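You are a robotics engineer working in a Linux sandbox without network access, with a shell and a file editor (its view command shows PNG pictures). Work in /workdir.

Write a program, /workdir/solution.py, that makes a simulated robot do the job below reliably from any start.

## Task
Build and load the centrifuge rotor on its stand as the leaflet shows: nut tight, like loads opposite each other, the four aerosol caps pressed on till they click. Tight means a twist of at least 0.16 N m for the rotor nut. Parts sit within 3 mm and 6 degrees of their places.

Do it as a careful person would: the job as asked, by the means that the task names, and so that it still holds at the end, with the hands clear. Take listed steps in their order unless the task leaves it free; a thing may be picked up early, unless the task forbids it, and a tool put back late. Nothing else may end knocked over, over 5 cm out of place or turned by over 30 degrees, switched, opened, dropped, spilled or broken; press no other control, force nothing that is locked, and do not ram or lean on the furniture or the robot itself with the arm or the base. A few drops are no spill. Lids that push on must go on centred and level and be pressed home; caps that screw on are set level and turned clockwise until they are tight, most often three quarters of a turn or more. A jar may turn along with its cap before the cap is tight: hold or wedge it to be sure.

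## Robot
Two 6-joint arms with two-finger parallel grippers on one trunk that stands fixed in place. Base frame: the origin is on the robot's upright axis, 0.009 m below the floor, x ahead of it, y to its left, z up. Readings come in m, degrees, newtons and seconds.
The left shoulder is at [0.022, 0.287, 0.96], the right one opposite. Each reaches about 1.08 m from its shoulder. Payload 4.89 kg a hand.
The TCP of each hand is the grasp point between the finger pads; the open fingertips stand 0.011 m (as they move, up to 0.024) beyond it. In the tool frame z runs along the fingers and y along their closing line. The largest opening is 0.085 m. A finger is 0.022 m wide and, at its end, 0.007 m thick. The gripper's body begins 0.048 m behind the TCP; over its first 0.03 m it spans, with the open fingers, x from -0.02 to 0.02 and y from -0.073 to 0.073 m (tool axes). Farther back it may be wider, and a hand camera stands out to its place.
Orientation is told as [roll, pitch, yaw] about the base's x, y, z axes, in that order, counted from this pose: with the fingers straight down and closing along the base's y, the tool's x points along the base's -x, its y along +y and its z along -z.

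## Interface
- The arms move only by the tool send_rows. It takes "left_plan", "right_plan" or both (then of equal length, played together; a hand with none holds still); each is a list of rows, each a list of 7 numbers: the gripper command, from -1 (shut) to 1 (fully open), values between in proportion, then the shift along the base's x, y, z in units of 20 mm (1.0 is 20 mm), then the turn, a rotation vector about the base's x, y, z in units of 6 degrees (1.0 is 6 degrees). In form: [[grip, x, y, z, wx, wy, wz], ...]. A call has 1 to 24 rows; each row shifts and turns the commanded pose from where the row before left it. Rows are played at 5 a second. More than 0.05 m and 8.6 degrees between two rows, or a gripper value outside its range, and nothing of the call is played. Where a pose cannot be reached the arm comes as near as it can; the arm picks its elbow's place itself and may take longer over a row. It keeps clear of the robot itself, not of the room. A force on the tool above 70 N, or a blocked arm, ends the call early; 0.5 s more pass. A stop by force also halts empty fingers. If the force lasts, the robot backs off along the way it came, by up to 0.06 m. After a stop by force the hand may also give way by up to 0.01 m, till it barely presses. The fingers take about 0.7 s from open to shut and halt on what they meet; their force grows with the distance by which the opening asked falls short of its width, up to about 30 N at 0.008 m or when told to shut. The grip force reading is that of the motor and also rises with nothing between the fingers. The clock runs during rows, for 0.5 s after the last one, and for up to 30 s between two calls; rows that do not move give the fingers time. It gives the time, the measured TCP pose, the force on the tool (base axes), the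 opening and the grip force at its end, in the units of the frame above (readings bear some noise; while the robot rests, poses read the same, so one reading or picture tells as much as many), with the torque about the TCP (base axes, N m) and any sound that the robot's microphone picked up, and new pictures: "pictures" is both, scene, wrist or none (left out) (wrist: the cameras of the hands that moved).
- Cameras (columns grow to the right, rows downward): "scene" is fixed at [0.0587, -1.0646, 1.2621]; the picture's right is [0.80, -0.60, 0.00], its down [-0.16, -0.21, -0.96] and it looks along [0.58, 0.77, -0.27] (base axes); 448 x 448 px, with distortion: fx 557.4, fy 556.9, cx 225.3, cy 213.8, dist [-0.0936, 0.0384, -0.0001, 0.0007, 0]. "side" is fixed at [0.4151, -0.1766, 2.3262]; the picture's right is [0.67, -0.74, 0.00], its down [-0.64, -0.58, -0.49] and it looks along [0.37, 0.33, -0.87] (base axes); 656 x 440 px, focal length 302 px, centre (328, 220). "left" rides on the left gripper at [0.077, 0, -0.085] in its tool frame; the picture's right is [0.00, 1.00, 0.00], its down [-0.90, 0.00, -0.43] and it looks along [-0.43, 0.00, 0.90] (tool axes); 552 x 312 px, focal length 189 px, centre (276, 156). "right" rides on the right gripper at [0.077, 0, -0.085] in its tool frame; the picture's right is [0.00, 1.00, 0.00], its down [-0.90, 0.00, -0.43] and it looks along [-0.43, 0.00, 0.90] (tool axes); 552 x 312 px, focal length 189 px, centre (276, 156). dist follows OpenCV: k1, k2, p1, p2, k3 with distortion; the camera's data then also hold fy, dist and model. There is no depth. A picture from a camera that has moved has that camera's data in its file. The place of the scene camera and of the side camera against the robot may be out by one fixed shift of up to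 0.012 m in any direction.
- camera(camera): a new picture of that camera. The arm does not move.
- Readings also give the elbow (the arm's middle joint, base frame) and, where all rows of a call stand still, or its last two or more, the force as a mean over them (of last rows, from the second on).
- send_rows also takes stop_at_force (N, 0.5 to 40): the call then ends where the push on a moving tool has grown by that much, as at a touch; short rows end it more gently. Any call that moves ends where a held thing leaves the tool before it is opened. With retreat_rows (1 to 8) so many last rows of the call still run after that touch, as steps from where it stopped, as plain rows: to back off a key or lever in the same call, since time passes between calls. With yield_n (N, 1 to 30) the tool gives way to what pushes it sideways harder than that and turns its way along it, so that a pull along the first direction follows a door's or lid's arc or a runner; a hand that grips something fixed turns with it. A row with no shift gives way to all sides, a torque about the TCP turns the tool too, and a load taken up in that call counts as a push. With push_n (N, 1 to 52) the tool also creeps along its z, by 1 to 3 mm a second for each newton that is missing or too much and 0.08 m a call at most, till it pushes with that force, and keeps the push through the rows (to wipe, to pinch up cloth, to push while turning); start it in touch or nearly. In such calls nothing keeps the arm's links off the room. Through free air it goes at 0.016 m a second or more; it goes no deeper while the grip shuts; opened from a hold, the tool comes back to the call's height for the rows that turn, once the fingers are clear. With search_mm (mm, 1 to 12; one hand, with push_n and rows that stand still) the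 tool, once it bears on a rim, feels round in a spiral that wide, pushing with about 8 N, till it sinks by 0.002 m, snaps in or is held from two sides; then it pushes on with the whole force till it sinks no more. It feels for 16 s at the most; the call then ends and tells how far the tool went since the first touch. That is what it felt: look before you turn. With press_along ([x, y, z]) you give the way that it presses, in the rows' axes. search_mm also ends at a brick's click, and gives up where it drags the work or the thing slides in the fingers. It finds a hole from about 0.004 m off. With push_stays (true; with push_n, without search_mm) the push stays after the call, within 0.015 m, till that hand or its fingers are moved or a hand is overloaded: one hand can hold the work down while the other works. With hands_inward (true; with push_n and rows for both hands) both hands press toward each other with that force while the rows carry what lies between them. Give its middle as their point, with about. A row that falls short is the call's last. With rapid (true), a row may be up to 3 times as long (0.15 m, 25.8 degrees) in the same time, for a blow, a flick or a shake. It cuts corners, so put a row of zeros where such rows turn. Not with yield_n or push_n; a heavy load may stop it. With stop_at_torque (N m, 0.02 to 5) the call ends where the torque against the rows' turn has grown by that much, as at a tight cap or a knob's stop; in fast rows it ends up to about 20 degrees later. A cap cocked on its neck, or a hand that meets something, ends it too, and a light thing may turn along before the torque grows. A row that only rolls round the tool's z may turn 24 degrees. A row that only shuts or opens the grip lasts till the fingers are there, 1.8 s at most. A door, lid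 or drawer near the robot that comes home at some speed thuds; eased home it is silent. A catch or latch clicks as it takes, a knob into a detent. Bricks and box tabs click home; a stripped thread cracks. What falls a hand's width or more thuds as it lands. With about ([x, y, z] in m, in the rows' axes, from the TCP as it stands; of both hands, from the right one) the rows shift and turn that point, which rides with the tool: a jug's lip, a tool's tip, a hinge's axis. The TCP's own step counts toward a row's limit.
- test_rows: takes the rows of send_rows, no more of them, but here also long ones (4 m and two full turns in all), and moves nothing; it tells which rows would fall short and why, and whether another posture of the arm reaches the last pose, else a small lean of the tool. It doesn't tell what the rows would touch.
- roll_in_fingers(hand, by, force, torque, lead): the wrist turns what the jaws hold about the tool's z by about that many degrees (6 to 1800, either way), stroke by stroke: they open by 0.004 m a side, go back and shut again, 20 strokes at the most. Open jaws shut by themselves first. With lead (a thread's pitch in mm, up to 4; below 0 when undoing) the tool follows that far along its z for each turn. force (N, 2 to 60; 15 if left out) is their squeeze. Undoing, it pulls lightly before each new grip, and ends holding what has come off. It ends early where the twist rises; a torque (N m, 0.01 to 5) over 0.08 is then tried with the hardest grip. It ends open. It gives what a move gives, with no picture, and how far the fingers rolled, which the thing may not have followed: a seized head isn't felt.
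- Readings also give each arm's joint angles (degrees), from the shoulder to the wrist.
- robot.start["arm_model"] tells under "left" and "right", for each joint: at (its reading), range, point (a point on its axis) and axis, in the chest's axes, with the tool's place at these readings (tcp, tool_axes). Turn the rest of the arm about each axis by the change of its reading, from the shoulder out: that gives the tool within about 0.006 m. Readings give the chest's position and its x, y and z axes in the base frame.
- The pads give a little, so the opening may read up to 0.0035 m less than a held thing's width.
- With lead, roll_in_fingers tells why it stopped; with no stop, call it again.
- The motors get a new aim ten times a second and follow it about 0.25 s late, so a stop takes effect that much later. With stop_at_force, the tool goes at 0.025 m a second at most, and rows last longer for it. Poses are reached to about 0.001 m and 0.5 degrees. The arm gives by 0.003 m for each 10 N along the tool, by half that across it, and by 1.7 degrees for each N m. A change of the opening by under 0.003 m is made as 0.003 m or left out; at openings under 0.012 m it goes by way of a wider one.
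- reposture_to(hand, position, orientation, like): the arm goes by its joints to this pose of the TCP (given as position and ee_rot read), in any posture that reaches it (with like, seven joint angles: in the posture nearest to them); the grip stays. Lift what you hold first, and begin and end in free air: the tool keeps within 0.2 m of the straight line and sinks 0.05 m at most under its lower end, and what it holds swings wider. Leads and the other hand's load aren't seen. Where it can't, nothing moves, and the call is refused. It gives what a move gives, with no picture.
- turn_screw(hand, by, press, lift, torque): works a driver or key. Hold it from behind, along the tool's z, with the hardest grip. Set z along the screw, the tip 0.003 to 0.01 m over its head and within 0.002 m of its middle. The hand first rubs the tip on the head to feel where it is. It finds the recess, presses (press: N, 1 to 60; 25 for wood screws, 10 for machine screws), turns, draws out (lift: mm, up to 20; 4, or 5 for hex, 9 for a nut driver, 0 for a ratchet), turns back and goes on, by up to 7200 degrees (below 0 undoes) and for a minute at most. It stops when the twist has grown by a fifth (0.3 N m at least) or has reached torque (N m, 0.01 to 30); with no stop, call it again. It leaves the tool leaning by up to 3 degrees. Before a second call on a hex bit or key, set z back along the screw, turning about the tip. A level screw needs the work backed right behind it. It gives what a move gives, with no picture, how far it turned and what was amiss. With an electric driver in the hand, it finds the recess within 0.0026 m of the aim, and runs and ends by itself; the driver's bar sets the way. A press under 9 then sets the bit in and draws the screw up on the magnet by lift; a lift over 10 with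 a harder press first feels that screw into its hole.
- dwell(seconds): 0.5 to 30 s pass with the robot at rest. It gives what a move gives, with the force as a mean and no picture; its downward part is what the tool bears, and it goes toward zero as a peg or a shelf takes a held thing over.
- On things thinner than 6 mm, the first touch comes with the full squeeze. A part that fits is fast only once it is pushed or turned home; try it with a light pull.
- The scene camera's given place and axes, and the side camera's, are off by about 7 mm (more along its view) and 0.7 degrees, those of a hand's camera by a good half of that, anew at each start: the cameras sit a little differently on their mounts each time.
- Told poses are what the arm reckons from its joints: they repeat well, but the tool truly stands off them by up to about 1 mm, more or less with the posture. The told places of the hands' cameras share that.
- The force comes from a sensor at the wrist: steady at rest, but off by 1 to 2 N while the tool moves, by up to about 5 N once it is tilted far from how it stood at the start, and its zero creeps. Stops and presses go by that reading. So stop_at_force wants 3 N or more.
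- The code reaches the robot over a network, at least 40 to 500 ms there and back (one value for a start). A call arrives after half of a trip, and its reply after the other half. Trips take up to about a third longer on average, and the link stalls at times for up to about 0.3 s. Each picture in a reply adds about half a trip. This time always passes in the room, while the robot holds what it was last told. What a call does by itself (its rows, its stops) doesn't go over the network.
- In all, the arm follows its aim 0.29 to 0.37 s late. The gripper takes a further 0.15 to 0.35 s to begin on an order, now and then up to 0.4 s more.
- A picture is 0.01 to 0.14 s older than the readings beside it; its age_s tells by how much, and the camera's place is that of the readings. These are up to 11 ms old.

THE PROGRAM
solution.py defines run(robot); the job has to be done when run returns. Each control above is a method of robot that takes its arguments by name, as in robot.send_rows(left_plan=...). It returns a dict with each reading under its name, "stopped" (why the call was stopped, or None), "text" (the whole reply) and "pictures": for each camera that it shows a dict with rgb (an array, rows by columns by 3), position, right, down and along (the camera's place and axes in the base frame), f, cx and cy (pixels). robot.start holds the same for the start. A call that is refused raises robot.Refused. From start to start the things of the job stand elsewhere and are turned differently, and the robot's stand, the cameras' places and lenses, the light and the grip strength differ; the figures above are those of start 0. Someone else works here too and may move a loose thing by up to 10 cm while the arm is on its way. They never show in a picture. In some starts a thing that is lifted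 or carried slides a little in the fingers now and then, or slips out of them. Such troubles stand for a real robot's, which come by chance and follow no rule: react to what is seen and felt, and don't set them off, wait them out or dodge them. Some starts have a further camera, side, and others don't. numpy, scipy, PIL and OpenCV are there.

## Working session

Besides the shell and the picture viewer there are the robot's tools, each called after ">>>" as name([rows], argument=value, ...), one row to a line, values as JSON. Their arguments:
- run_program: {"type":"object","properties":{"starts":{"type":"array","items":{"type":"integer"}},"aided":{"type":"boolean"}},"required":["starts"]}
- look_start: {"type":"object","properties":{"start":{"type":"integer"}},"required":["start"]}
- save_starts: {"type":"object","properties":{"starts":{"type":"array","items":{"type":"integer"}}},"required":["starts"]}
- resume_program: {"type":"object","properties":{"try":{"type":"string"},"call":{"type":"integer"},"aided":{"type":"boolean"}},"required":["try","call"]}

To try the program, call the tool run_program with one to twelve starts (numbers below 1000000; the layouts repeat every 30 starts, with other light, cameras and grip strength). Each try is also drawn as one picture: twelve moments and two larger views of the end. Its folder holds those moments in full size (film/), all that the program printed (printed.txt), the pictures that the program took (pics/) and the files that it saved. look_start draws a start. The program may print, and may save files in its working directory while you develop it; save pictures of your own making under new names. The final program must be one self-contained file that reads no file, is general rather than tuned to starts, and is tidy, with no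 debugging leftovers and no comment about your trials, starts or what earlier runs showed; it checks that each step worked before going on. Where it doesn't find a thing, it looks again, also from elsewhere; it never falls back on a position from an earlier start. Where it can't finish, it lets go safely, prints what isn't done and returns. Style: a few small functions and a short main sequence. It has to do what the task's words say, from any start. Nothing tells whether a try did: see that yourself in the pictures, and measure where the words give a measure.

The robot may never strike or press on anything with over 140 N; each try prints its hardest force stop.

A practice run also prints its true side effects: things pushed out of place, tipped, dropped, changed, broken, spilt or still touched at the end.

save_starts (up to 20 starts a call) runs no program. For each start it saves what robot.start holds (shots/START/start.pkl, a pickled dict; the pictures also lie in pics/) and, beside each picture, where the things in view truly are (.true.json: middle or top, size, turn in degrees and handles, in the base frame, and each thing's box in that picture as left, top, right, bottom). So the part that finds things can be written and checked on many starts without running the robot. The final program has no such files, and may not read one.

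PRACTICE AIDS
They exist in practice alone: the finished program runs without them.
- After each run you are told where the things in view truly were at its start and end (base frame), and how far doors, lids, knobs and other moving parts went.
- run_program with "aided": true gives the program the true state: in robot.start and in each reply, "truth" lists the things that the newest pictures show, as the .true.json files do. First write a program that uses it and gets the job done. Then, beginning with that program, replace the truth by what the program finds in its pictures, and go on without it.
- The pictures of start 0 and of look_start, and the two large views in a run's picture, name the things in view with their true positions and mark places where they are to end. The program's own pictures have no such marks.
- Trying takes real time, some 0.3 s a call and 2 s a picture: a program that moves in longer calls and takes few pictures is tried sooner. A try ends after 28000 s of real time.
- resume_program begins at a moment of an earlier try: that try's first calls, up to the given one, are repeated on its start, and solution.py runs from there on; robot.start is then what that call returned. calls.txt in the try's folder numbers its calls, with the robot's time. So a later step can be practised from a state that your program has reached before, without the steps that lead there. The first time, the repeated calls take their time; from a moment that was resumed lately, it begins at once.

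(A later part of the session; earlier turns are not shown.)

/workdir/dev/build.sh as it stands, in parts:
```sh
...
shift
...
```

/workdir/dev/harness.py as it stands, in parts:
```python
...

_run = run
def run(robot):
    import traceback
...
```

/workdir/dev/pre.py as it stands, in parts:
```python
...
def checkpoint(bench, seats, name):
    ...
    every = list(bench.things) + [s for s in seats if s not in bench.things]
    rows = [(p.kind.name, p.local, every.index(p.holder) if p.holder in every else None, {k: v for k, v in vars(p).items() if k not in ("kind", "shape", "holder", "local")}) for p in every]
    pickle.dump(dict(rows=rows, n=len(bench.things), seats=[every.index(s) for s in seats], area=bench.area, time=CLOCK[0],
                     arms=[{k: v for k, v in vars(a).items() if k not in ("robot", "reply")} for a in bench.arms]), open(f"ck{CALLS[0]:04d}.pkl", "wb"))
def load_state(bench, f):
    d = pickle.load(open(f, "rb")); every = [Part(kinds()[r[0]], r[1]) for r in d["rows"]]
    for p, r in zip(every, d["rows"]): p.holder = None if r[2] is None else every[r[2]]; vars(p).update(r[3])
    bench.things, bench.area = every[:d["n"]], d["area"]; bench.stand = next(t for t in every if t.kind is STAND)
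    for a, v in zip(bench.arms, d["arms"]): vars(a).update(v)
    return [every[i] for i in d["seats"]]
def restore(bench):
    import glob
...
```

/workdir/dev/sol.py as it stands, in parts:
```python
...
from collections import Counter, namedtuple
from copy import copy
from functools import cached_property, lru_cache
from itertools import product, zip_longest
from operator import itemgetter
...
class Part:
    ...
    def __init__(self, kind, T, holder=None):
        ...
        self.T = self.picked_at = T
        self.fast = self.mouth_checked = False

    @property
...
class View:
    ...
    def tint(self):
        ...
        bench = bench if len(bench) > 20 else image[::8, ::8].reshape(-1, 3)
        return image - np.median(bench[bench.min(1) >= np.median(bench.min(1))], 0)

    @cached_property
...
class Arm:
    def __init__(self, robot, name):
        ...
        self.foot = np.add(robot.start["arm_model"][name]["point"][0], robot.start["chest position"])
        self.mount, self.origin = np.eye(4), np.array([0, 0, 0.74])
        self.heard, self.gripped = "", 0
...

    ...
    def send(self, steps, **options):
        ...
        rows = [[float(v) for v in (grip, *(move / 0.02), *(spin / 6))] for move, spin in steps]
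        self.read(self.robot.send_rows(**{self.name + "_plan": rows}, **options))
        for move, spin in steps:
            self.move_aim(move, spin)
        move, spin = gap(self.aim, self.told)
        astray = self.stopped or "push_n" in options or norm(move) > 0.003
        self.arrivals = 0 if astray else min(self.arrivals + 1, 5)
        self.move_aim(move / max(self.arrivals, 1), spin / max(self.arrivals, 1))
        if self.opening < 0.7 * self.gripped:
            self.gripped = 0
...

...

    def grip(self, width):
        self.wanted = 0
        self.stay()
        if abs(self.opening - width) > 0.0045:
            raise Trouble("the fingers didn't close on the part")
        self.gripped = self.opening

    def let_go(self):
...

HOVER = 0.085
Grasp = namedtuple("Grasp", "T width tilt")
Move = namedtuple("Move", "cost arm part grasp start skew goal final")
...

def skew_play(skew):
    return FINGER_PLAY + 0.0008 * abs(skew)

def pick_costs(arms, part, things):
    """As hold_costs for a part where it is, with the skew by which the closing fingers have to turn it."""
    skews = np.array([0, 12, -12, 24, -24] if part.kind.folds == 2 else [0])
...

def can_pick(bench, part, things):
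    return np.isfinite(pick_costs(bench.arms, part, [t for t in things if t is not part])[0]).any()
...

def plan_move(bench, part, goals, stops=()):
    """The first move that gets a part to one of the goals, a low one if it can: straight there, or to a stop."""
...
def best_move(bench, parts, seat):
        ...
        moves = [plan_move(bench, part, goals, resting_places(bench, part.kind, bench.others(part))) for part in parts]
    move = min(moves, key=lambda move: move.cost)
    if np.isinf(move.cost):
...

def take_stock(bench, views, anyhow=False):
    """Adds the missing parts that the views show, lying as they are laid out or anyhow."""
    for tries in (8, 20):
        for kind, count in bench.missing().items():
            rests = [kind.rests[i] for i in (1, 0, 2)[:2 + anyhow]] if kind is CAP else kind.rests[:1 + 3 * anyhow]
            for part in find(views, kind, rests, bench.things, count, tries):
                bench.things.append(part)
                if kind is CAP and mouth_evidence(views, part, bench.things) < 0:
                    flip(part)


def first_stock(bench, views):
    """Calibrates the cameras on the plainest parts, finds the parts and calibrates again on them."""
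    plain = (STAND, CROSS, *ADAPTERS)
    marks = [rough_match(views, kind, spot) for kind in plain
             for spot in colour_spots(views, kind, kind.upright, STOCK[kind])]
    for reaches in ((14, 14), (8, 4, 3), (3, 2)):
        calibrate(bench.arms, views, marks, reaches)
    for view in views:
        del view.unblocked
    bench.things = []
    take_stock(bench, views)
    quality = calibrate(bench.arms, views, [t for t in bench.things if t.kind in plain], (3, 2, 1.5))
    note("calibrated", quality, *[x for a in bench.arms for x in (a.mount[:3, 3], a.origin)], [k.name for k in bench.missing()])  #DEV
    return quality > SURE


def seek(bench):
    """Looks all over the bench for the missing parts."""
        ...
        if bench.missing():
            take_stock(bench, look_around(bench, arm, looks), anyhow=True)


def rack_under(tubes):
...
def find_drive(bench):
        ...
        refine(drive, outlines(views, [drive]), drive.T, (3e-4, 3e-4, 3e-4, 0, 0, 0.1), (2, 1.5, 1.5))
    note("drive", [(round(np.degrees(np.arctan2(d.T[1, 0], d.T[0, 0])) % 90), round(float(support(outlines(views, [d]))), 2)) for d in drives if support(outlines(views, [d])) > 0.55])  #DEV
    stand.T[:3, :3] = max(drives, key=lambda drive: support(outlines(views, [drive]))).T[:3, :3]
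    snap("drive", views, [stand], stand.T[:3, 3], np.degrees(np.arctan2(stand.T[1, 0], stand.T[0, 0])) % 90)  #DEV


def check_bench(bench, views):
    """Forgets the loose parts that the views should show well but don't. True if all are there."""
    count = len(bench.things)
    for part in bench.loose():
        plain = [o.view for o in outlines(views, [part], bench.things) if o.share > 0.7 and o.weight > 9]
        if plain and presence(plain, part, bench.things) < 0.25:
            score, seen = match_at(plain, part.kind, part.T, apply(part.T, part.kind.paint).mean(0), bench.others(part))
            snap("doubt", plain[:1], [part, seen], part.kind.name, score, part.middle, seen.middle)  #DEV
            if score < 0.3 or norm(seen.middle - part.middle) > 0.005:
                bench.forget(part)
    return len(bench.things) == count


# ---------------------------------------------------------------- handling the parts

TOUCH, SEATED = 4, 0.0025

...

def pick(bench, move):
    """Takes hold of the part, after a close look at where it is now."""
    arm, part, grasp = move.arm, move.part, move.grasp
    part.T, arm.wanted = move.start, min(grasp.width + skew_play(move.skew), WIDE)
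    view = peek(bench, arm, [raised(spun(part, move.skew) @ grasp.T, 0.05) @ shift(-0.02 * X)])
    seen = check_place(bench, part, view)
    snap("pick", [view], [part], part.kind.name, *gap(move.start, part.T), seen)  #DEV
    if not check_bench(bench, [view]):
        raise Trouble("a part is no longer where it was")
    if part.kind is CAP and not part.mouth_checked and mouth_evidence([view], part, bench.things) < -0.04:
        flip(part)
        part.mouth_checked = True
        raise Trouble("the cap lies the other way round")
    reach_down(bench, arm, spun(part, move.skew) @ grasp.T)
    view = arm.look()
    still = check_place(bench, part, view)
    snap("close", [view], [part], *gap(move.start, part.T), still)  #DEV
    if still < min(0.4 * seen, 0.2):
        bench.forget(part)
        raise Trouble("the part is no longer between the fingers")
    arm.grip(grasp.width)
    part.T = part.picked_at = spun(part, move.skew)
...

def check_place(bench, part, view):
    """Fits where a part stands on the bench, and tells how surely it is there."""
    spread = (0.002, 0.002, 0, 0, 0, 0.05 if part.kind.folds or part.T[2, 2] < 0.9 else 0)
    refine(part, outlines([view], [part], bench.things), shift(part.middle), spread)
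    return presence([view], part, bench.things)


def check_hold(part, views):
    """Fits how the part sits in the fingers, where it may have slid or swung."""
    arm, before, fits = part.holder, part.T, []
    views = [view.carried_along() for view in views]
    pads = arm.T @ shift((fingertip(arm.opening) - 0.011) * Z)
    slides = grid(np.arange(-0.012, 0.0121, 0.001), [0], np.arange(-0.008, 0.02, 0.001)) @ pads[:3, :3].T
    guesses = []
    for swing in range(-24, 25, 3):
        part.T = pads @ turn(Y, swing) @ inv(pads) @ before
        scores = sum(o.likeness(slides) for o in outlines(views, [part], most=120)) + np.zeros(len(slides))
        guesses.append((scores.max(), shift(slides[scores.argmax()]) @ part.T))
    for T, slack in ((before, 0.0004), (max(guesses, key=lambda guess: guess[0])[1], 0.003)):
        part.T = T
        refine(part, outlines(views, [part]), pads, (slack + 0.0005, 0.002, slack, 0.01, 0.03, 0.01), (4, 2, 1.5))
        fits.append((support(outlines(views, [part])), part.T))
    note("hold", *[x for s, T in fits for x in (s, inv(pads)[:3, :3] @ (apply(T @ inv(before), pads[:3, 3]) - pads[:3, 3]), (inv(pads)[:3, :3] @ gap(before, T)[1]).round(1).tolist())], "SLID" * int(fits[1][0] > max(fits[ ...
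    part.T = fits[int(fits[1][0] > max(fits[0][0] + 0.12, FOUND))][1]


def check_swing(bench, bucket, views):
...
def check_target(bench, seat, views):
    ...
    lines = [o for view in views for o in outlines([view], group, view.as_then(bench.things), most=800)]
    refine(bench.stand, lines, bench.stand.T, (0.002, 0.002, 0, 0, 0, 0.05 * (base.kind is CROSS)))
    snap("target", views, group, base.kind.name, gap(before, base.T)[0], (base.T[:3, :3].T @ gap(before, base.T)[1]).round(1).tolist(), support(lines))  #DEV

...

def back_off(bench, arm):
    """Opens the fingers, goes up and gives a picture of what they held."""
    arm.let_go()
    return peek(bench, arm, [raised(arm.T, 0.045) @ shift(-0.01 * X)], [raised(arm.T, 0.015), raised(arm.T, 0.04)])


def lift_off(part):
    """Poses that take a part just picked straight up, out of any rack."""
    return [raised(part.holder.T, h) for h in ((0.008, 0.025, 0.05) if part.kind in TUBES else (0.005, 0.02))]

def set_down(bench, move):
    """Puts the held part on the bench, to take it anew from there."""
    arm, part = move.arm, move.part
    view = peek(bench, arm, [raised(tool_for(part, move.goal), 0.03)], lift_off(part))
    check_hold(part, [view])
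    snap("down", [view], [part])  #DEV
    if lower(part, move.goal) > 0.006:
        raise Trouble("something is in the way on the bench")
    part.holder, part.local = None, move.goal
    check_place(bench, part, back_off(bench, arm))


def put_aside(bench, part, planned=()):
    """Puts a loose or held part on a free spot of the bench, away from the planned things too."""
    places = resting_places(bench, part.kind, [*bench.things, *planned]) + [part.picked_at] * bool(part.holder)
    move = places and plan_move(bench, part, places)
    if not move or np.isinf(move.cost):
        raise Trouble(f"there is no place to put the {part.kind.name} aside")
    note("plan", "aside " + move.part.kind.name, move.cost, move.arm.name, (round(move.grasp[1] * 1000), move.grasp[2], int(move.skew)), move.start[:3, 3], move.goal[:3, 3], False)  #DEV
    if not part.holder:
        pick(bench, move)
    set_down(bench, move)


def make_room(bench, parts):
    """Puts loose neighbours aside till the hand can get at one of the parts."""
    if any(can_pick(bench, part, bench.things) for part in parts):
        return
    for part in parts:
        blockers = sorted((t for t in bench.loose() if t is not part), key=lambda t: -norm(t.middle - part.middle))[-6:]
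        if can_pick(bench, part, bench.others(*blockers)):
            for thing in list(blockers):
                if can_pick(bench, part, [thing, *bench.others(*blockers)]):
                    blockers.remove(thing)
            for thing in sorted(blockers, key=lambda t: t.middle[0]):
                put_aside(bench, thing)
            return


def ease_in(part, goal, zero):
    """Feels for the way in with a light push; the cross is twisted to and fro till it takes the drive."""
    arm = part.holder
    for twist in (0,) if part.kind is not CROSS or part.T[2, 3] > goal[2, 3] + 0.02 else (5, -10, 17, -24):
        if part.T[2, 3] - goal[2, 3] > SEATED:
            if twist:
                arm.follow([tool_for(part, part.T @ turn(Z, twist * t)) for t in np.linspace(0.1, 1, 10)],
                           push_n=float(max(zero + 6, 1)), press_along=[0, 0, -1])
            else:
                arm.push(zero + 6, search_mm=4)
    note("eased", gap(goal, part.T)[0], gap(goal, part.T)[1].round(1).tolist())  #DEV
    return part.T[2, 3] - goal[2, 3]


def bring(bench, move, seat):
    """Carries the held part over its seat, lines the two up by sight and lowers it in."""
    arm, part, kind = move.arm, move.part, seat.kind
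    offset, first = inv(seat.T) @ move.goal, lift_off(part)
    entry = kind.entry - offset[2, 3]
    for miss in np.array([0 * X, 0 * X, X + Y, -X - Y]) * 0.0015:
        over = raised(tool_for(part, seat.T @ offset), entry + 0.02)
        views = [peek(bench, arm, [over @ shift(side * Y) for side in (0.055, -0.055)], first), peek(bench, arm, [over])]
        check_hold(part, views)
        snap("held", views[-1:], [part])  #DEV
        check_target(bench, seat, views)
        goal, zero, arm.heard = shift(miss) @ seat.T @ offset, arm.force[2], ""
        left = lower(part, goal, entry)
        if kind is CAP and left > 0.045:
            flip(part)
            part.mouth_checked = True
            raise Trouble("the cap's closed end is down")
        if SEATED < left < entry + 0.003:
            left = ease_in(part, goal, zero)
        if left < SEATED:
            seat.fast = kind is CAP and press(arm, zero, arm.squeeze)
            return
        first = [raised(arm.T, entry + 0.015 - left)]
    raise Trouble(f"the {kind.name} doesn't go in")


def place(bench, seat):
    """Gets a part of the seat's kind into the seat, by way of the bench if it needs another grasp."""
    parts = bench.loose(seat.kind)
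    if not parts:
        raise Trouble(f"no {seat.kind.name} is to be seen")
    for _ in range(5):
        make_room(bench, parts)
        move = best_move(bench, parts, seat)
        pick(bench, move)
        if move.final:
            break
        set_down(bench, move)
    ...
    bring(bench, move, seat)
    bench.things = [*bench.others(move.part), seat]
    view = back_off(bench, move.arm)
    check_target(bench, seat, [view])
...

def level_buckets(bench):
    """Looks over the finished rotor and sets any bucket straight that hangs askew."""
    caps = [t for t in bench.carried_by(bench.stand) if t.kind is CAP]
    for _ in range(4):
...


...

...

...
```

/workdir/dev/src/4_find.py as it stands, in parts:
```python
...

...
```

```bash
cd /workdir/dev; cat > e2.py <<'E'
from ed import *
sub('4_','''        note("bore", top_near, slant)  #DEV
''','')
sub('2_','        self.fast = self.mouth_checked = False\n','        self.fast, self.mouth_seen = False, 0\n')
sub('1_','from copy import copy\n','from contextlib import suppress\nfrom copy import copy\n')
# arm
sub('5_','''        self.read(self.robot.send_rows(**{self.name + "_plan": rows}, **options))
''','''        try:
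            self.read(self.robot.send_rows(**{self.name + "_plan": rows}, **options))
        except self.robot.Refused as refusal:
            raise Trouble(f"a move was refused: {refusal}") from refusal
''')
sub('5_','if self.opening < 0.7 * self.gripped:','if self.opening < 0.7 * self.gripped or self.gripped and "left the tool" in (self.stopped or ""):')
sub('5_','''    def grip(self, width):
        self.wanted = 0
        self.stay()
        if abs(self.opening - width) > 0.0045:
            raise Trouble("the fingers didn't close on the part")
        self.gripped = self.opening
''','''    def grip(self, width, more=0):
        self.wanted = 0
        self.stay()
        if not -0.0045 < self.opening - width < 0.0045 + more:
            raise Trouble("the fingers didn't close on the part")
        self.gripped = width
''')
# plan
sub('6_','HOVER = 0.085\n','HOVER, STRAIGHT, SKEWS, WIDER_PER_DEGREE = 0.085, (0,), (0, 12, -12, 24, -24), 0.0007\n')
put('skew_play','')
put('pick_costs','''
def pick_costs(arms, part, things, skews):
    """As hold_costs for a part where it is, with the skew between it and the closing fingers."""
    skews = np.array(skews if part.kind.folds == 2 else STRAIGHT)
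    costs, turns = zip(*(hold_costs(arms, part.kind, grasps(part.kind), [spun(part, skew)], things,
                                    FINGER_PLAY + WIDER_PER_DEGREE * abs(skew)) for skew in skews))
    costs = np.concatenate(costs) + np.sqrt(abs(skews))[:, None, None]
    return costs.min(0), np.choose(costs.argmin(0), np.concatenate(turns)), skews[costs.argmin(0)]
''')
put('can_pick','''
def can_pick(bench, part, things, skews=SKEWS):
    return np.isfinite(pick_costs(bench.arms, part, [t for t in things if t is not part], skews)[0]).any()
''')
sub('6_','def plan_move(bench, part, goals, stops=()):','def plan_move(bench, part, goals, stops=(), skews=STRAIGHT):')
sub('6_','pick_costs(arms, part, things)\n','pick_costs(arms, part, things, skews)\n')
sub('6_','min(moves, key=lambda move: move.cost)','min(moves, key=FIRST)')
# bench
put('take_stock','''
def take_stock(bench, views, anyhow=False):
    """Adds the missing parts that the views show, lying as they are laid out or anyhow."""
    for tries in (8, 20):
        for kind, count in bench.missing().items():
            bench.things += find(views, kind, bench.things, count, tries, anyhow)
    weigh_mouths(bench, views)


def weigh_mouths(bench, views):
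    """Adds up what the views show of the open ends of caps and adapters. Gives those that are still in doubt."""
    doubtful = [part for part in bench.loose() if part.kind in (CAP, *ADAPTERS) and part.mouth_seen < 0.7]
    for part in doubtful:
        evidence = part.mouth_seen + sum(mouth_evidence(view, part, bench.things) for view in views)
        part.mouth_seen = abs(evidence)
        if views and part.mouth_seen < 1.5: note("mouth", part.kind.name, part.middle, float(evidence))  #DEV
        if evidence < 0:
            flip(part)
    return [part for part in doubtful if part.mouth_seen < 0.7]


def find_mouths(bench):
    """Looks along each cap and adapter till it is plain which end is open."""
    for part in weigh_mouths(bench, []):
        for aside in sorted(range(-70, 71, 35), key=lambda a: -abs(turn(Z, a)[:, 0] @ part.T[:, 2])):
            if part in weigh_mouths(bench, []):
                weigh_mouths(bench, [look_at(bench, part.middle, 0.2, 50, aside)])
''')
sub('7_','''            take_stock(bench, look_around(bench, arm, looks), anyhow=True)
''','''            take_stock(bench, look_around(bench, arm, looks), anyhow=True)
    find_mouths(bench)
''')
sub('7_','''    note("drive", [(round(np.degrees(np.arctan2(d.T[1, 0], d.T[0, 0])) % 90), round(float(support(outlines(views, [d]))), 2)) for d in drives if support(outlines(views, [d])) > 0.55])  #DEV
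    stand.T[:3, :3] = max(drives, key=lambda drive: support(outlines(views, [drive]))).T[:3, :3]
''','''    votes = sum(np.exp(support(outlines(views, [drive])) / 0.06) * complex(*drive.T[:2, 0]) ** 4 for drive in drives)
    stand.T = shift(stand.T[:3, 3]) @ turn(Z, np.angle(votes, deg=True) / 4)
''')
put('check_bench','''
def check_bench(bench, views):
    """Follows up or forgets the loose parts that the views should show well but don't. True if none has moved."""
    before = {part: part.middle for part in bench.loose()}
    for part in before:
        plain = [o.view for o in outlines(views, [part], bench.things) if o.share > 0.7 and o.weight > 9]
        there = presence(plain, part, bench.things) if plain else 1
        if there < FOUND:
            score, seen = match_at(plain, part.kind, [spun(part, a) for a in range(-30, 31, 5)], bench.others(part))
            snap("doubt", plain[:1], [part, seen], part.kind.name, there, score, part.middle, seen.middle)  #DEV
            if score > max(there + 0.2, 0.5):
                part.T = seen.T
            elif there < 0.25 and (score < 0.3 or norm(seen.middle - part.middle) > 0.005):
                bench.forget(part)
    return all(part in bench.things and norm(part.middle - middle) < 0.002 for part, middle in before.items())
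''')
# handle
put('pick','''
def pick(bench, move):
    """Takes hold of the part, after a close look at where it is now."""
    arm, part, grasp, wider = move.arm, move.part, move.grasp, WIDER_PER_DEGREE * abs(move.skew)
    part.T, arm.wanted = move.start, min(grasp.width + FINGER_PLAY + wider, WIDE)
    view = peek(bench, arm, [raised(spun(part, move.skew) @ grasp.T, 0.05) @ shift(-0.02 * X)])
    seen = check_place(bench, part, view)
    snap("pick", [view], [part], part.kind.name, *gap(move.start, part.T), seen)  #DEV
    if not check_bench(bench, [view]):
        raise Trouble("a part is no longer where it was")
    reach_down(bench, arm, spun(part, move.skew) @ grasp.T)
    view = arm.look()
    still = check_place(bench, part, view)
    snap("close", [view], [part], *gap(move.start, part.T), still)  #DEV
    if still < min(0.4 * seen, 0.2):
        raise Trouble("the part is no longer between the fingers")
    arm.grip(grasp.width, wider)
    part.T = part.picked_at = spun(part, np.interp(arm.opening - grasp.width, [0.001, wider + 0.001], [move.skew, 0]))
    part.pass_to(arm)
    part.local[1, 3] -= (part.local @ grasp.T)[1, 3]
''')
put('check_place','''
def check_place(bench, part, view):
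    """Fits where a part stands on the bench, and tells how surely it is there."""
    spread = (0.002, 0.002, 0.0001, 0, 0, 0.05 if part.kind.folds or part.T[2, 2] < 0.9 else 0)
    refine(part, outlines([view], [part], bench.things), shift(part.middle), spread)
    return presence([view], part, bench.things)
''')
put('check_hold','''
def check_hold(part, views):
    """Fits how the part sits in the fingers, where it may have slid or swung a little."""
    arm, before, fits = part.holder, part.T, []
    views = [view.carried_along() for view in views]
    pads = arm.T @ shift((fingertip(arm.opening) - 0.011) * Z)
    slides = grid(np.arange(-0.012, 0.0121, 0.001), [0], np.arange(-0.008, 0.02, 0.001)) @ pads[:3, :3].T
    guesses = [(before, 0.0004, 0)]
    for swing in range(-15, 16, 3):
        part.T = pads @ turn(Y, swing) @ inv(pads) @ before
        scores = sum(o.likeness(slides) for o in outlines(views, [part], most=120)) * (1 - 8 * norm(slides, axis=1))
        slide = slides[scores.argmax()]
        guesses.append((shift(slide) @ part.T, 0.002, 0.08 + 0.007 * abs(swing) + 5 * norm(slide)))
    for part.T, slack, doubt in guesses:
        refine(part, outlines(views, [part]), pads, (slack + 0.0005, 0.002, slack, 0.01, 0.03, 0.01), (4, 2, 1.5))
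        fits.append((support(outlines(views, [part])) - doubt, part.T))
    note("hold", *[x for s, T in (fits[0], max(fits[1:], key=FIRST)) for x in (s, inv(pads)[:3, :3] @ (apply(T @ inv(before), pads[:3, 3]) - pads[:3, 3]), (inv(pads)[:3, :3] @ gap(before, T)[1]).round(1).tolist())], "SLID" * (max(fits, key=FIRST) is not fits[0]))  #DEV
    part.T = max(fits, key=FIRST)[1]
''')
sub('8_','''    refine(bench.stand, lines, bench.stand.T, (0.002, 0.002, 0, 0, 0, 0.05 * (base.kind is CROSS)))
''','''    yaw = 0.05 * any(part.kind is CROSS for part in group)
    refine(bench.stand, lines, bench.stand.T, (0.002, 0.002, 0, 0, 0, yaw), (5, 4, 3, 2, 1.5))
''')
put('back_off','''
def back_off(bench, arm):
    """Opens the fingers, goes up and gives a picture of what they held."""
    for part in bench.carried_by(arm):
        part.pass_to(None)
    arm.let_go()
    return peek(bench, arm, [raised(arm.T, 0.045) @ shift(-0.01 * X)], [raised(arm.T, 0.015), raised(arm.T, 0.04)])
''')
put('set_down','''
def set_down(bench, move):
    """Puts the held part on the bench, to take it anew from there."""
    arm, part = move.arm, move.part
    view = peek(bench, arm, [raised(tool_for(part, move.goal), 0.03)], lift_off(part))
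    check_hold(part, [view])
    snap("down", [view], [part])  #DEV
    if lower(part, move.goal) > 0.011:
        raise Trouble("something is in the way on the bench")
    part.holder, part.local = None, move.goal
    view = back_off(bench, arm)
    check_place(bench, part, view)
    check_bench(bench, [view])
    if part not in bench.things:
        raise Trouble(f"the {part.kind.name} didn't stay where it was put")
''')
put('put_aside','''
def put_aside(bench, part, planned=()):
    """Puts a loose or held part on a free spot of the bench, away from the planned things too."""
    for step in (set_down,) if part.holder else (pick, set_down):
        places = resting_places(bench, part.kind, [*bench.things, *planned]) + [part.picked_at] * bool(part.holder)
        move = places and plan_move(bench, part, places, skews=SKEWS)
        if not move or np.isinf(move.cost):
            raise Trouble(f"there is no place to put the {part.kind.name} aside")
        note("plan", "aside " + move.part.kind.name, move.cost, move.arm.name, (round(move.grasp[1] * 1000), move.grasp[2], int(move.skew)), move.start[:3, 3], move.goal[:3, 3], False)  #DEV
        step(bench, move)
''')
put('make_room','''
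def make_room(bench, parts):
    """Puts loose neighbours aside till the hand can get at one of the parts, and gives that one."""
    for crowd, part in product((0, 6), parts):
        blockers = sorted(set(bench.loose()) - {part}, key=lambda t: norm(t.middle - part.middle))[:crowd]
        if can_pick(bench, part, bench.others(*blockers)):
            for thing in blockers[::-1]:
                if can_pick(bench, part, [thing, *bench.others(*blockers)]):
                    blockers.remove(thing)
            for thing in sorted(blockers, key=lambda t: t.middle[0]):
                put_aside(bench, thing)
            return part
    raise Trouble(f"no hand can get at the {parts[0].kind.name}")
''')
put('ease_in','''
def ease_in(part, goal, zero):
    """Feels for the way in with a light push, twisting the cross to and fro on its drive. True if it went in."""
    def height():
        return part.T[2, 3] - goal[2, 3]

    arm, cross = part.holder, part.kind is CROSS
    if not cross or height() > 0.02:
        arm.push(zero + 6, search_mm=4)
    for twist in (2.5, -5, 7.5, -10, 12.5, -15):
        if cross and ON_DRIVE < height() < 0.02:
            arm.follow([tool_for(part, part.T @ turn(Z, twist * min(t, 1))) for t in np.linspace(0.1, 1.4, 10)],
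                       push_n=float(max(zero + 6, 1)), press_along=[0, 0, -1])
            note("twisted", twist, height())  #DEV
    if cross and height() < ON_DRIVE:
        arm.push(zero + 10, rows=10)
    note("eased", gap(goal, part.T)[0], gap(goal, part.T)[1].round(1).tolist())  #DEV
    return height() < (ON_DRIVE if cross else SEATED)
''')
sub('8_','TOUCH, SEATED = 4, 0.0025','TOUCH, SEATED, ON_DRIVE = 4, 0.0025, 0.011')
put('bring','''
def bring(bench, move, seat):
    """Carries the held part over its seat, lines the two up by sight and lowers it in."""
    arm, part, kind = move.arm, move.part, seat.kind
    offset, first, heights = inv(seat.T) @ move.goal, lift_off(part), []
    entry = kind.entry - offset[2, 3]
    for miss in np.array([0 * X, X, -X, 1.5 * Y, -1.5 * Y]) * 0.0008:
        over = raised(tool_for(part, seat.T @ offset), entry + 0.02)
        views = [peek(bench, arm, [over @ shift(side * Y) for side in (0.055, -0.055)], first), peek(bench, arm, [over])]
        check_hold(part, views)
        snap("held", views[-1:], [part])  #DEV
        check_target(bench, seat, views)
        goal, zero, arm.heard = seat.T @ shift(miss) @ offset, arm.force[2], ""
        heights.append(lower(part, goal, entry))
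        blocked = heights[-1] > (0.02 if kind is CAP else entry + 0.003)
        if heights[-1] < SEATED or not blocked and ease_in(part, goal, zero):
            seat.fast = kind is CAP and press(arm, zero, arm.squeeze)
            return
        if kind is CAP and len(heights) > 1 and min(heights) > 0.045:
            flip(part)
            raise Trouble("the cap's closed end is down")
        first = [raised(tool_for(part, goal), max(entry, heights[-1]) + 0.015)]
    raise Trouble(f"the {kind.name} doesn't go in")


def seen_seated(bench, seat, views, least):
    """Whether the views, or else further ones, show a part in the seat; if so, it is known to be there from now on."""
    bench.things.append(seat)
    for view in chain(views, (look_at(bench, seat.middle, 0.2, 60, aside) for aside in (30, -30))):
        if views:
            check_target(bench, seat, [view])
        snap("seated", [view], [seat], seat.kind.name, presence([view], seat, bench.things))  #DEV
        if presence([view], seat, bench.things) > least:
            return True
    bench.things.remove(seat)
    return False
''')
sub('1_','import product, zip_longest','import chain, product, zip_longest')
put('place','''
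def take(bench, seat):
    """Gets a part of the seat's kind into a hand, by way of the bench if it needs another grasp. Gives the move."""
    parts = bench.loose(seat.kind)
    if not parts:
        raise Trouble(f"no {seat.kind.name} is to be seen")
    for _ in range(5):
        if not any(can_pick(bench, part, bench.things, STRAIGHT) for part in parts):
            part = make_room(bench, parts)
            if not can_pick(bench, part, bench.things, STRAIGHT):
                put_aside(bench, part)
        move = best_move(bench, parts, seat)
        pick(bench, move)
        if move.final:
            return move
        set_down(bench, move)
        parts = [move.part]
    raise Trouble(f"the {seat.kind.name} can't be turned the right way")


def place(bench, seat):
    """Gets a part into the seat, unless a lost one has dropped into it."""
    if seat.kind in bench.missing() and seen_seated(bench, seat, [], SURE):
        return
    move = take(bench, seat)
    bring(bench, move, seat)
    view = back_off(bench, move.arm)
    bench.things.remove(move.part)
    if not seen_seated(bench, seat, [view], 0.3):
        raise Trouble(f"the {seat.kind.name} didn't stay in its seat")
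''')
put('level_buckets','''
def level_buckets(bench):
    """Looks over the finished rotor and sets straight any bucket that hangs askew; it rolls back a little."""
    caps = [t for t in bench.carried_by(bench.stand) if t.kind is CAP]
    for limit in (2, 2.4, 2.8, 5):
        views = [look_at(bench, bench.stand.middle + 0.05 * Z, 0.22, 60, aside) for aside in (35, -35)]
        for cap in caps:
            check_swing(bench, cap.holder, views)
        askew = [cap for cap in caps if abs(swing_of(cap.holder)) > limit]
        if not askew:
            return
        for cap in askew:
            (arm, tool, width), pivot, swing = hold_on(bench, cap), cap.holder.T @ PIVOT, swing_of(cap.holder)
            straighten = pivot @ turn(Y, -swing - 1.2 * np.sign(swing)) @ inv(pivot)
            arm.wanted = width + FINGER_PLAY
            reach_down(bench, arm, tool)
            arm.grip(width)
            arm.follow([straighten @ tool], pace=0.002)
            cap.holder.T = straighten @ cap.holder.T
            back_off(bench, arm)
    raise Trouble("a bucket doesn't stay level")
''')
sub('8_','[max(strokes, key=lambda stroke: stroke[0])]','[max(strokes, key=FIRST)]')
sub('8_','max(strokes, key=lambda stroke: stroke[0])','max(strokes, key=FIRST)')
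sub('9_','0.096, 6','0.096, 8')
put('run','''
def leave(bench):
    """Takes the hands away; what they can't put on a free spot, they let go where it touches down."""
    with suppress(Trouble):
        free_hands(bench)
    for arm in bench.arms:
        with suppress(Trouble):
            if arm.gripped:
                arm.follow([raised(arm.T, -arm.T[2, 3])], stop_at_force=TOUCH)
                back_off(bench, arm)
            park(bench, arm)


def run(robot):
    bench, seats = Bench(robot), []
    try:
        persist(survey, bench)
        seats = list_seats(bench)
        persist(fetch_early, bench, seats)
        for seat in seats:
            persist(install, bench, seat)
        persist(level_buckets, bench)
        print("Done.")
    except Trouble as trouble:
        left = [s.kind.name for s in seats if s not in bench.things or s.kind in (NUT, CAP) and not s.fast]
        print(f"Gave up: {trouble}. Not done:", ", ".join([*left, "levelling"]) if seats else "everything")
    leave(bench)
''')
E
python e2.py; grep -n "back_off" src/*.py | cut -c1-120
```

```text
src/8_handle.py:107:def back_off(bench, arm):
src/8_handle.py:129:    view = back_off(bench, arm)
src/8_handle.py:242:    view = back_off(bench, move.arm)
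src/8_handle.py:302:            back_off(bench, arm)
src/8_handle.py:352:            view = back_off(bench, arm)
src/9_job.py:93:                back_off(bench, arm)
```

```bash
cd /workdir/dev; cat > e3.py <<'E'
from ed import *
sub('8_','''    view = back_off(bench, move.arm)
    bench.things.remove(move.part)
    if not seen_seated(bench, seat, [view], 0.3):''','''    bench.things = [*bench.others(move.part), seat]
    if not seen_seated(bench, seat, [back_off(bench, move.arm)], 0.3):''')
sub('8_','''    bench.things.append(seat)
    for view in chain''','''    bench.things = [*bench.others(seat), seat]
    for view in chain''')
sub('8_','''    for part in bench.carried_by(arm):
        part.pass_to(None)
    arm.let_go()''','''    arm.let_go()''')
sub('9_','''                back_off(bench, arm)
            park''','''                bench.things = bench.load_of(arm)[1]
                back_off(bench, arm)
            park''')
sub('/workdir/dev/pre.py','every.index(p.holder) if p.holder in every else None','every.index(p.holder) if p.holder in every else p.holder and p.holder.name')
sub('/workdir/dev/pre.py','p.holder = None if r[2] is None else every[r[2]];','p.holder = None if r[2] is None else bench.arms[r[2] == "right"] if isinstance(r[2], str) else every[r[2]];')
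sub('/workdir/dev/pre.py','area=bench.area,','area=bench.area, upset=bench.upset, name=name,')
sub('/workdir/dev/pre.py','    for a, v in zip(bench.arms, d["arms"]): vars(a).update(v)\n','    for a, v in zip(bench.arms, d["arms"]): vars(a).update(v)\n    bench.upset, bench.ckname = d.get("upset", []), d.get("name")\n')
sub('/workdir/dev/harness.py','_run = run\n','''SEATS = []
_survey, _list_seats, _fetch, _install, _level, _recover = survey, list_seats, fetch_early, install, level_buckets, recover
def survey(bench):
    SEATS[:] = restore(bench) or []
    if not SEATS: _survey(bench)
def list_seats(bench):
    SEATS[:] = SEATS or _list_seats(bench)
    return SEATS
def again(bench):
    if getattr(bench, "ckname", "") == "recover":
        bench.ckname = ""; raise Trouble("resumed")
def fetch_early(bench, seats):
    if seats[0] not in bench.things: again(bench); checkpoint(bench, seats, "fetch"); _fetch(bench, seats)
def install(bench, seat):
    if seat in bench.things and (seat.fast or seat.kind not in (NUT, CAP)): return
    again(bench); checkpoint(bench, SEATS, seat.kind.name); _install(bench, seat)
def level_buckets(bench):
    again(bench); checkpoint(bench, SEATS, "level"); _level(bench)
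def recover(bench):
    if SEATS: checkpoint(bench, SEATS, "recover")
    _recover(bench)
_run = run
''')
E
python e3.py; ./build.sh dev; cat > m6.py <<'E'
from rp import *
# close views near the bench
run='011_30';R=replies(run); log=open(rundir(run)+'/log.txt').read()
import re
def call_of(log,n): return int(re.findall(r'#(\d+) ',log[:log.index(f' [{n}] ')])[-1])+1
b,seats=state(run,call_of(log,113))
cap=min(b.loose(CAP),key=lambda p:norm(p.middle-[.632,.187,0]))
v1,v2=view_at(R,b,call_of(log,113)),view_at(R,b,call_of(log,114))
s,p=match_at([v1],CAP,turned_poses(CAP,CAP.rests[1],np.array([.665,.086,.021])),b.others(cap)); cap.T=p.T
print(s,check_place(b,cap,v1),cap.middle,check_place(b,cap,v2),cap.middle,colour_share([v2],CAP,cap.T))
# hold in 32
run='011_32';R=replies(run); log=open(rundir(run)+'/log.txt').read()
b,seats=state(run,385); cap=min(b.loose(CAP),key=lambda p:norm(p.middle-[.771,.418,0])); arm=b.arms[0]
for n in (102,103): print(check_place(b,cap,view_at(R,b,call_of(log,n))))
arm.read(R[388][2]); cap.pass_to(arm); cap.local[1,3]=0
for cs in ((390,392),(396,398)):
    t=time.time(); check_hold(cap,[view_at(R,b,c) for c in cs]); print(time.time()-t)
E
python m6.py; cat t_dry.py | head -60
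```

```text
0.7044830322265625 0.7088617086410522 [0.66631286 0.08590686 0.02105788] 0.11582039241437558 [0.66749274 0.0880485  0.0210763 ] 0.18518518518518517
0.6255659461021423
0.6635511517524719
hold 0.61 [-0.3  0.5 -0.3] [0.1, 0.0, -0.1] 0.54 [-0.3  0.5 -0.7] [0.1, 0.4, -0.1] 
0.19851112365722656
hold 0.323 [ 0.2 -0.6 -0.1] [0.0, 0.4, -0.0] 0.599 [ 1.9 -0.4  3.5] [0.1, 0.8, -0.1] SLID
0.19093775749206543
from t_find import *
import traceback
NAMES={'rotor stand':STAND,'rotor cross':CROSS,'rotor bucket':BUCKET,'yellow tube adapter':YELLOW_ADAPTER,'red tube adapter':RED_ADAPTER,'short yellow sample tube':YELLOW_TUBE,'long red sample tube':RED_TUBE}
class Robot:
    Refused=KeyError
    def __init__(s,k):
        s.start=pickle.load(open(f'/workdir/shots/{k%30}/start.pkl','rb')); s.r=dict(s.start); s.t=0; s.calls=0; s.turned=0; s.worst=1
    def send_rows(s,**kw):
        h='left' if 'left_plan' in kw else 'right'; r=s.r; r['stopped']=None; r['heard']='snap' if kw.get('push_n',0)>20 else ''
        p=np.array(r[h+'_position']); R=Rotation.from_euler('xyz',r[h+'_ee_rot'],degrees=True); assert 0<len(kw[h+'_plan'])<=24
        for row in kw[h+'_plan']:
            assert norm(row[1:4])*.02<=.05 and norm(row[4:])*6<=8.6 and abs(row[0])<=1,row
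            p=p+np.array(row[1:4])*.02; R=Rotation.from_rotvec(np.array(row[4:])*6,degrees=True)*R
            s.t+=max(.2,norm(row[1:4])*.02/.025*('stop_at_force' in kw))
            if 'stop_at_torque' in kw:
                s.turned-=row[6]*6
                if s.turned>2100: r['stopped']='torque'; break
        s.t+=.8; s.calls+=1
        r[h+'_position']=p.tolist(); r[h+'_ee_rot']=R.as_euler('xyz',degrees=True).tolist()
        if row[0]>-1: r[h+'_opening']=(row[0]+1)*.0425
        return dict(r)
def setup(k):
    b=Bench(Robot(k)); rng=np.random.default_rng(k)
    for a in b.arms: a.origin=np.array([0,0,[t for t in truth(k) if t['name']=='rotor stand'][0]['foot_top_z'][0]])
    for t in truth(k):
        kind=NAMES[t['name']]; b.things.append(Part(kind,shift([*t['centre'][:2],0])@turn(Z,t['yaw'] or 0)@kind.upright))
    b.stand=[t for t in b.things if t.kind is STAND][0]
    b.things.append(rack_under([t for t in b.things if t.kind in TUBES]))
    for kind in (NUT,CAP,CAP,CAP,CAP):
        for i in range(10000):
            p=np.array([rng.uniform(.6,1.0),b.stand.middle[1]+rng.uniform(-.05,.42),.02])
            if p[1]<.57 and min(t.shape.distance(apply(inv(t.T),p)) for t in b.things)>(.06 if kind is CAP else .045): break
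        b.things.append(Part(kind,shift(p*[1,1,0])@turn(Z,rng.uniform(0,360))@kind.rests[int(kind is CAP and rng.random()<.15)]))
    b.area=cv2.convexHull(np.array([t.middle[:2] for t in b.things],np.float32))
    return b
def fake_grip(arm,width,*a):
    arm.wanted=0; arm.robot.r[arm.name+'_opening']=width; arm.robot.r[arm.name+'_grasp_force']=30; arm.stay(5); arm.gripped=width
log=[]
def stub():
    Arm.grip=fake_grip
    for n in ('refine','outlines','snap','survey','find_drive','checkpoint'): setattr(sol,n,lambda *a,**k:None)
    for n in ('presence','mouth_evidence','check_hold','check_target','check_bench','check_swing'): setattr(sol,n,lambda *a,**k:1.0)
    Arm.look=lambda s:None
    def nt(*a):
        if a[0]=='plan': log.append(('' if a[-1] else '~')+''.join(w[0] for w in a[1].split())+a[3][0].upper()+str(a[4][1])+('s%d'%a[4][2] if a[4][2] else ''))
        if a[0]=='stroke' and isinstance(a[2],str): log.append('[%s %d t%d]'%(a[2][0],a[3],(a[3]/8-a[1])*4))
    sol.note=nt
if __name__=='__main__':
  stub()
  for k in eval(sys.argv[1]):
    b=setup(k); log.clear(); t0=time.process_time()
    seats=list_seats(b)
    for seat in [None]+seats:
        try: install(b,seat) if seat else fetch_early(b,seats)
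        except Trouble as e:
            log.append('!!'+str(e)+'@'+'>'.join(f.name for f in traceback.extract_tb(e.__traceback__)[2:-2])); break
    r=b.arms[0].robot; print(k,'cpu%.0f t%.0f n%d'%(time.process_time()-t0,r.t,r.calls),*log,flush=True)
```

```bash
cd /workdir/dev; cat > m7.py <<'E'
from rp import *
for run in ('011_30','011_39','011_31'):
    R=replies(run); b,seats=state(run,0); out={'left':[],'right':[]}
    for c in range(1,len(R)):
        if R[c][0]=='camera':
            v=view_at(R,b,c); image=np.log(cv2.GaussianBlur(v.rgb.astype(np.float32), (0, 0), 1) + 8); w=(image-v.tint)[0,0]
            out[v.arm.name].append((w[1],w[2]-w[0],w[1]-w[0]))
    for k,o in out.items():
        o=np.array(o); print(run,k,len(o),'survey g',o[:7,0].round(2),'b-r',o[:7,1].round(2)); print('    all pct g',np.percentile(o[:,0],[0,5,50,95,100]).round(2),'b-r',np.percentile(o[:,1],[0,5,50,95,100]).round(2))
E
python m7.py
```

```text
011_30 left 61 survey g [5.1  5.02 5.09 5.18 5.14 5.04 5.06] b-r [-0.04 -0.04 -0.05 -0.04 -0.04 -0.04 -0.04]
    all pct g [4.97 5.   5.15 5.23 5.25] b-r [-0.06 -0.05 -0.03  0.01  0.12]
011_30 right 70 survey g [5.11 5.18 5.11 5.08 5.07 4.96 5.11] b-r [-0.13 -0.13 -0.14 -0.14 -0.14 -0.14 -0.13]
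    all pct g [4.73 4.95 5.08 5.17 5.21] b-r [-0.15 -0.15 -0.13 -0.12  0.  ]
011_39 left 331 survey g [5.15 4.99 5.09 5.06 5.08 5.1  4.98] b-r [ 0.01 -0.    0.    0.01  0.01  0.01  0.  ]
    all pct g [4.79 4.98 5.1  5.18 5.3 ] b-r [-0.03  0.    0.01  0.02  0.1 ]
011_39 right 30 survey g [5.2  4.99 5.1  5.07 5.14 5.2  5.08] b-r [-0.07 -0.07 -0.07 -0.07 -0.07 -0.07 -0.07]
    all pct g [4.56 4.61 4.95 5.17 5.2 ] b-r [-0.16 -0.13 -0.08 -0.07 -0.05]
011_31 left 81 survey g [5.29 5.14 5.2  5.35 5.27 5.42 5.26] b-r [-0.03 -0.03 -0.03 -0.03 -0.03 -0.03 -0.03]
    all pct g [4.84 5.13 5.3  5.38 5.42] b-r [-0.04 -0.03 -0.03 -0.02  0.05]
011_31 right 161 survey g [5.19 5.18 5.21 5.27 5.3  5.17 5.15] b-r [-0.   -0.   -0.01 -0.01 -0.01 -0.01 -0.01]
    all pct g [4.96 5.07 5.19 5.3  5.36] b-r [-0.03 -0.01 -0.01  0.    0.05]
```

```bash
cd /workdir/dev; python - <<'E'
from ed import *
sub('3_','''        return image - np.median(bench[bench.min(1) >= np.median(bench.min(1))], 0)
''','''        white = np.median(bench[bench.min(1) >= np.median(bench.min(1))], 0)
        self.arm.casts.append(white - white[1])
        return image - white[1] - np.median(self.arm.casts, 0)
''')
sub('5_','self.mount, self.origin = np.eye(4), np.array([0, 0, 0.74])','self.mount, self.origin, self.casts = np.eye(4), np.array([0, 0, 0.74]), []')
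E
./build.sh dev; python m6.py | head -1; (python t_dry.py "range(0,30,2)" > o1 2>&1 & python t_dry.py "range(1,30,2)" > o2 2>&1; wait); cat o1 o2 | grep -c cpu; cat o1 o2 | grep -E '!!|Error|File|[0-9]s-?[12]' | cut -c1-330
```

```text
0.7044830322265625 0.7088617086410522 [0.66631286 0.08590686 0.02105788] 0.44673579931259155 [0.66749274 0.0880485  0.0210763 ] 0.9259259259259259
30
2 cpu7 t731 n288 cR10 nL10 [l 160 t10] bL20 bR10 bL0 bL0 yaL20 yaL10 raL20 raL0 rtL20 ytR10 ytR10 ytL20 ytR20 rtR10 cL30 cR10 cL10 ~acL120s24 ~acL0 cL60
16 cpu8 t715 n272 cR10 nL10 [l 328 t0] bL10 bL0 bL10 bL40 yaL0 yaL0 raR10 raL10 ytL10 rtR10 ytL10 ytR0 rtR0 ytR0 cL10 cL10 cL30 ~acR40s12 ~acR0 cL0
3 cpu8 t687 n276 cL30 nL10 [l 336 t0] bL10 bL10 bL0 ~abL60s12 ~abL0 bL0 yaL10 ~ayaL-40s12 ~ayaL0 yaL0 raL10 raL0 rtL10 ytL10 ytL10 ytL10 ytL10 rtL20 cL10 cL10 cL10 ~acL-60s-24 ~acL0 cL0
5 cpu8 t673 n265 cR10 nL0 [l 328 t0] bL10 bL10 bL10 bL10 yaL10 yaL0 raL10 raL10 rtL10 ytR10 ytR0 ytL10 ytL10 rtR0 cL10 cL10 cL40 ~acL20s-12 ~acL0 cL0
19 cpu7 t640 n258 cL20 nL10 [l 336 t0] bL20 bL10 bL10 bL10 yaL10 ~ayaL50s24 ~ayaL0 yaL0 raL20 raL0 rtL20 ytL10 ytL10 ytL10 ytL10 rtL10 cL20 cL10 cL10 cL50
29 cpu8 t708 n270 ~abL40s-12 ~abL0 cR10 nR10 [l 328 t0] bL20 bL20 bL10 bL20 yaR10 yaL10 raL20 raR0 rtL20 ytR10 ytR10 ytR20 ytR20 rtR0 cL20 cR10 cL10 cL0
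```

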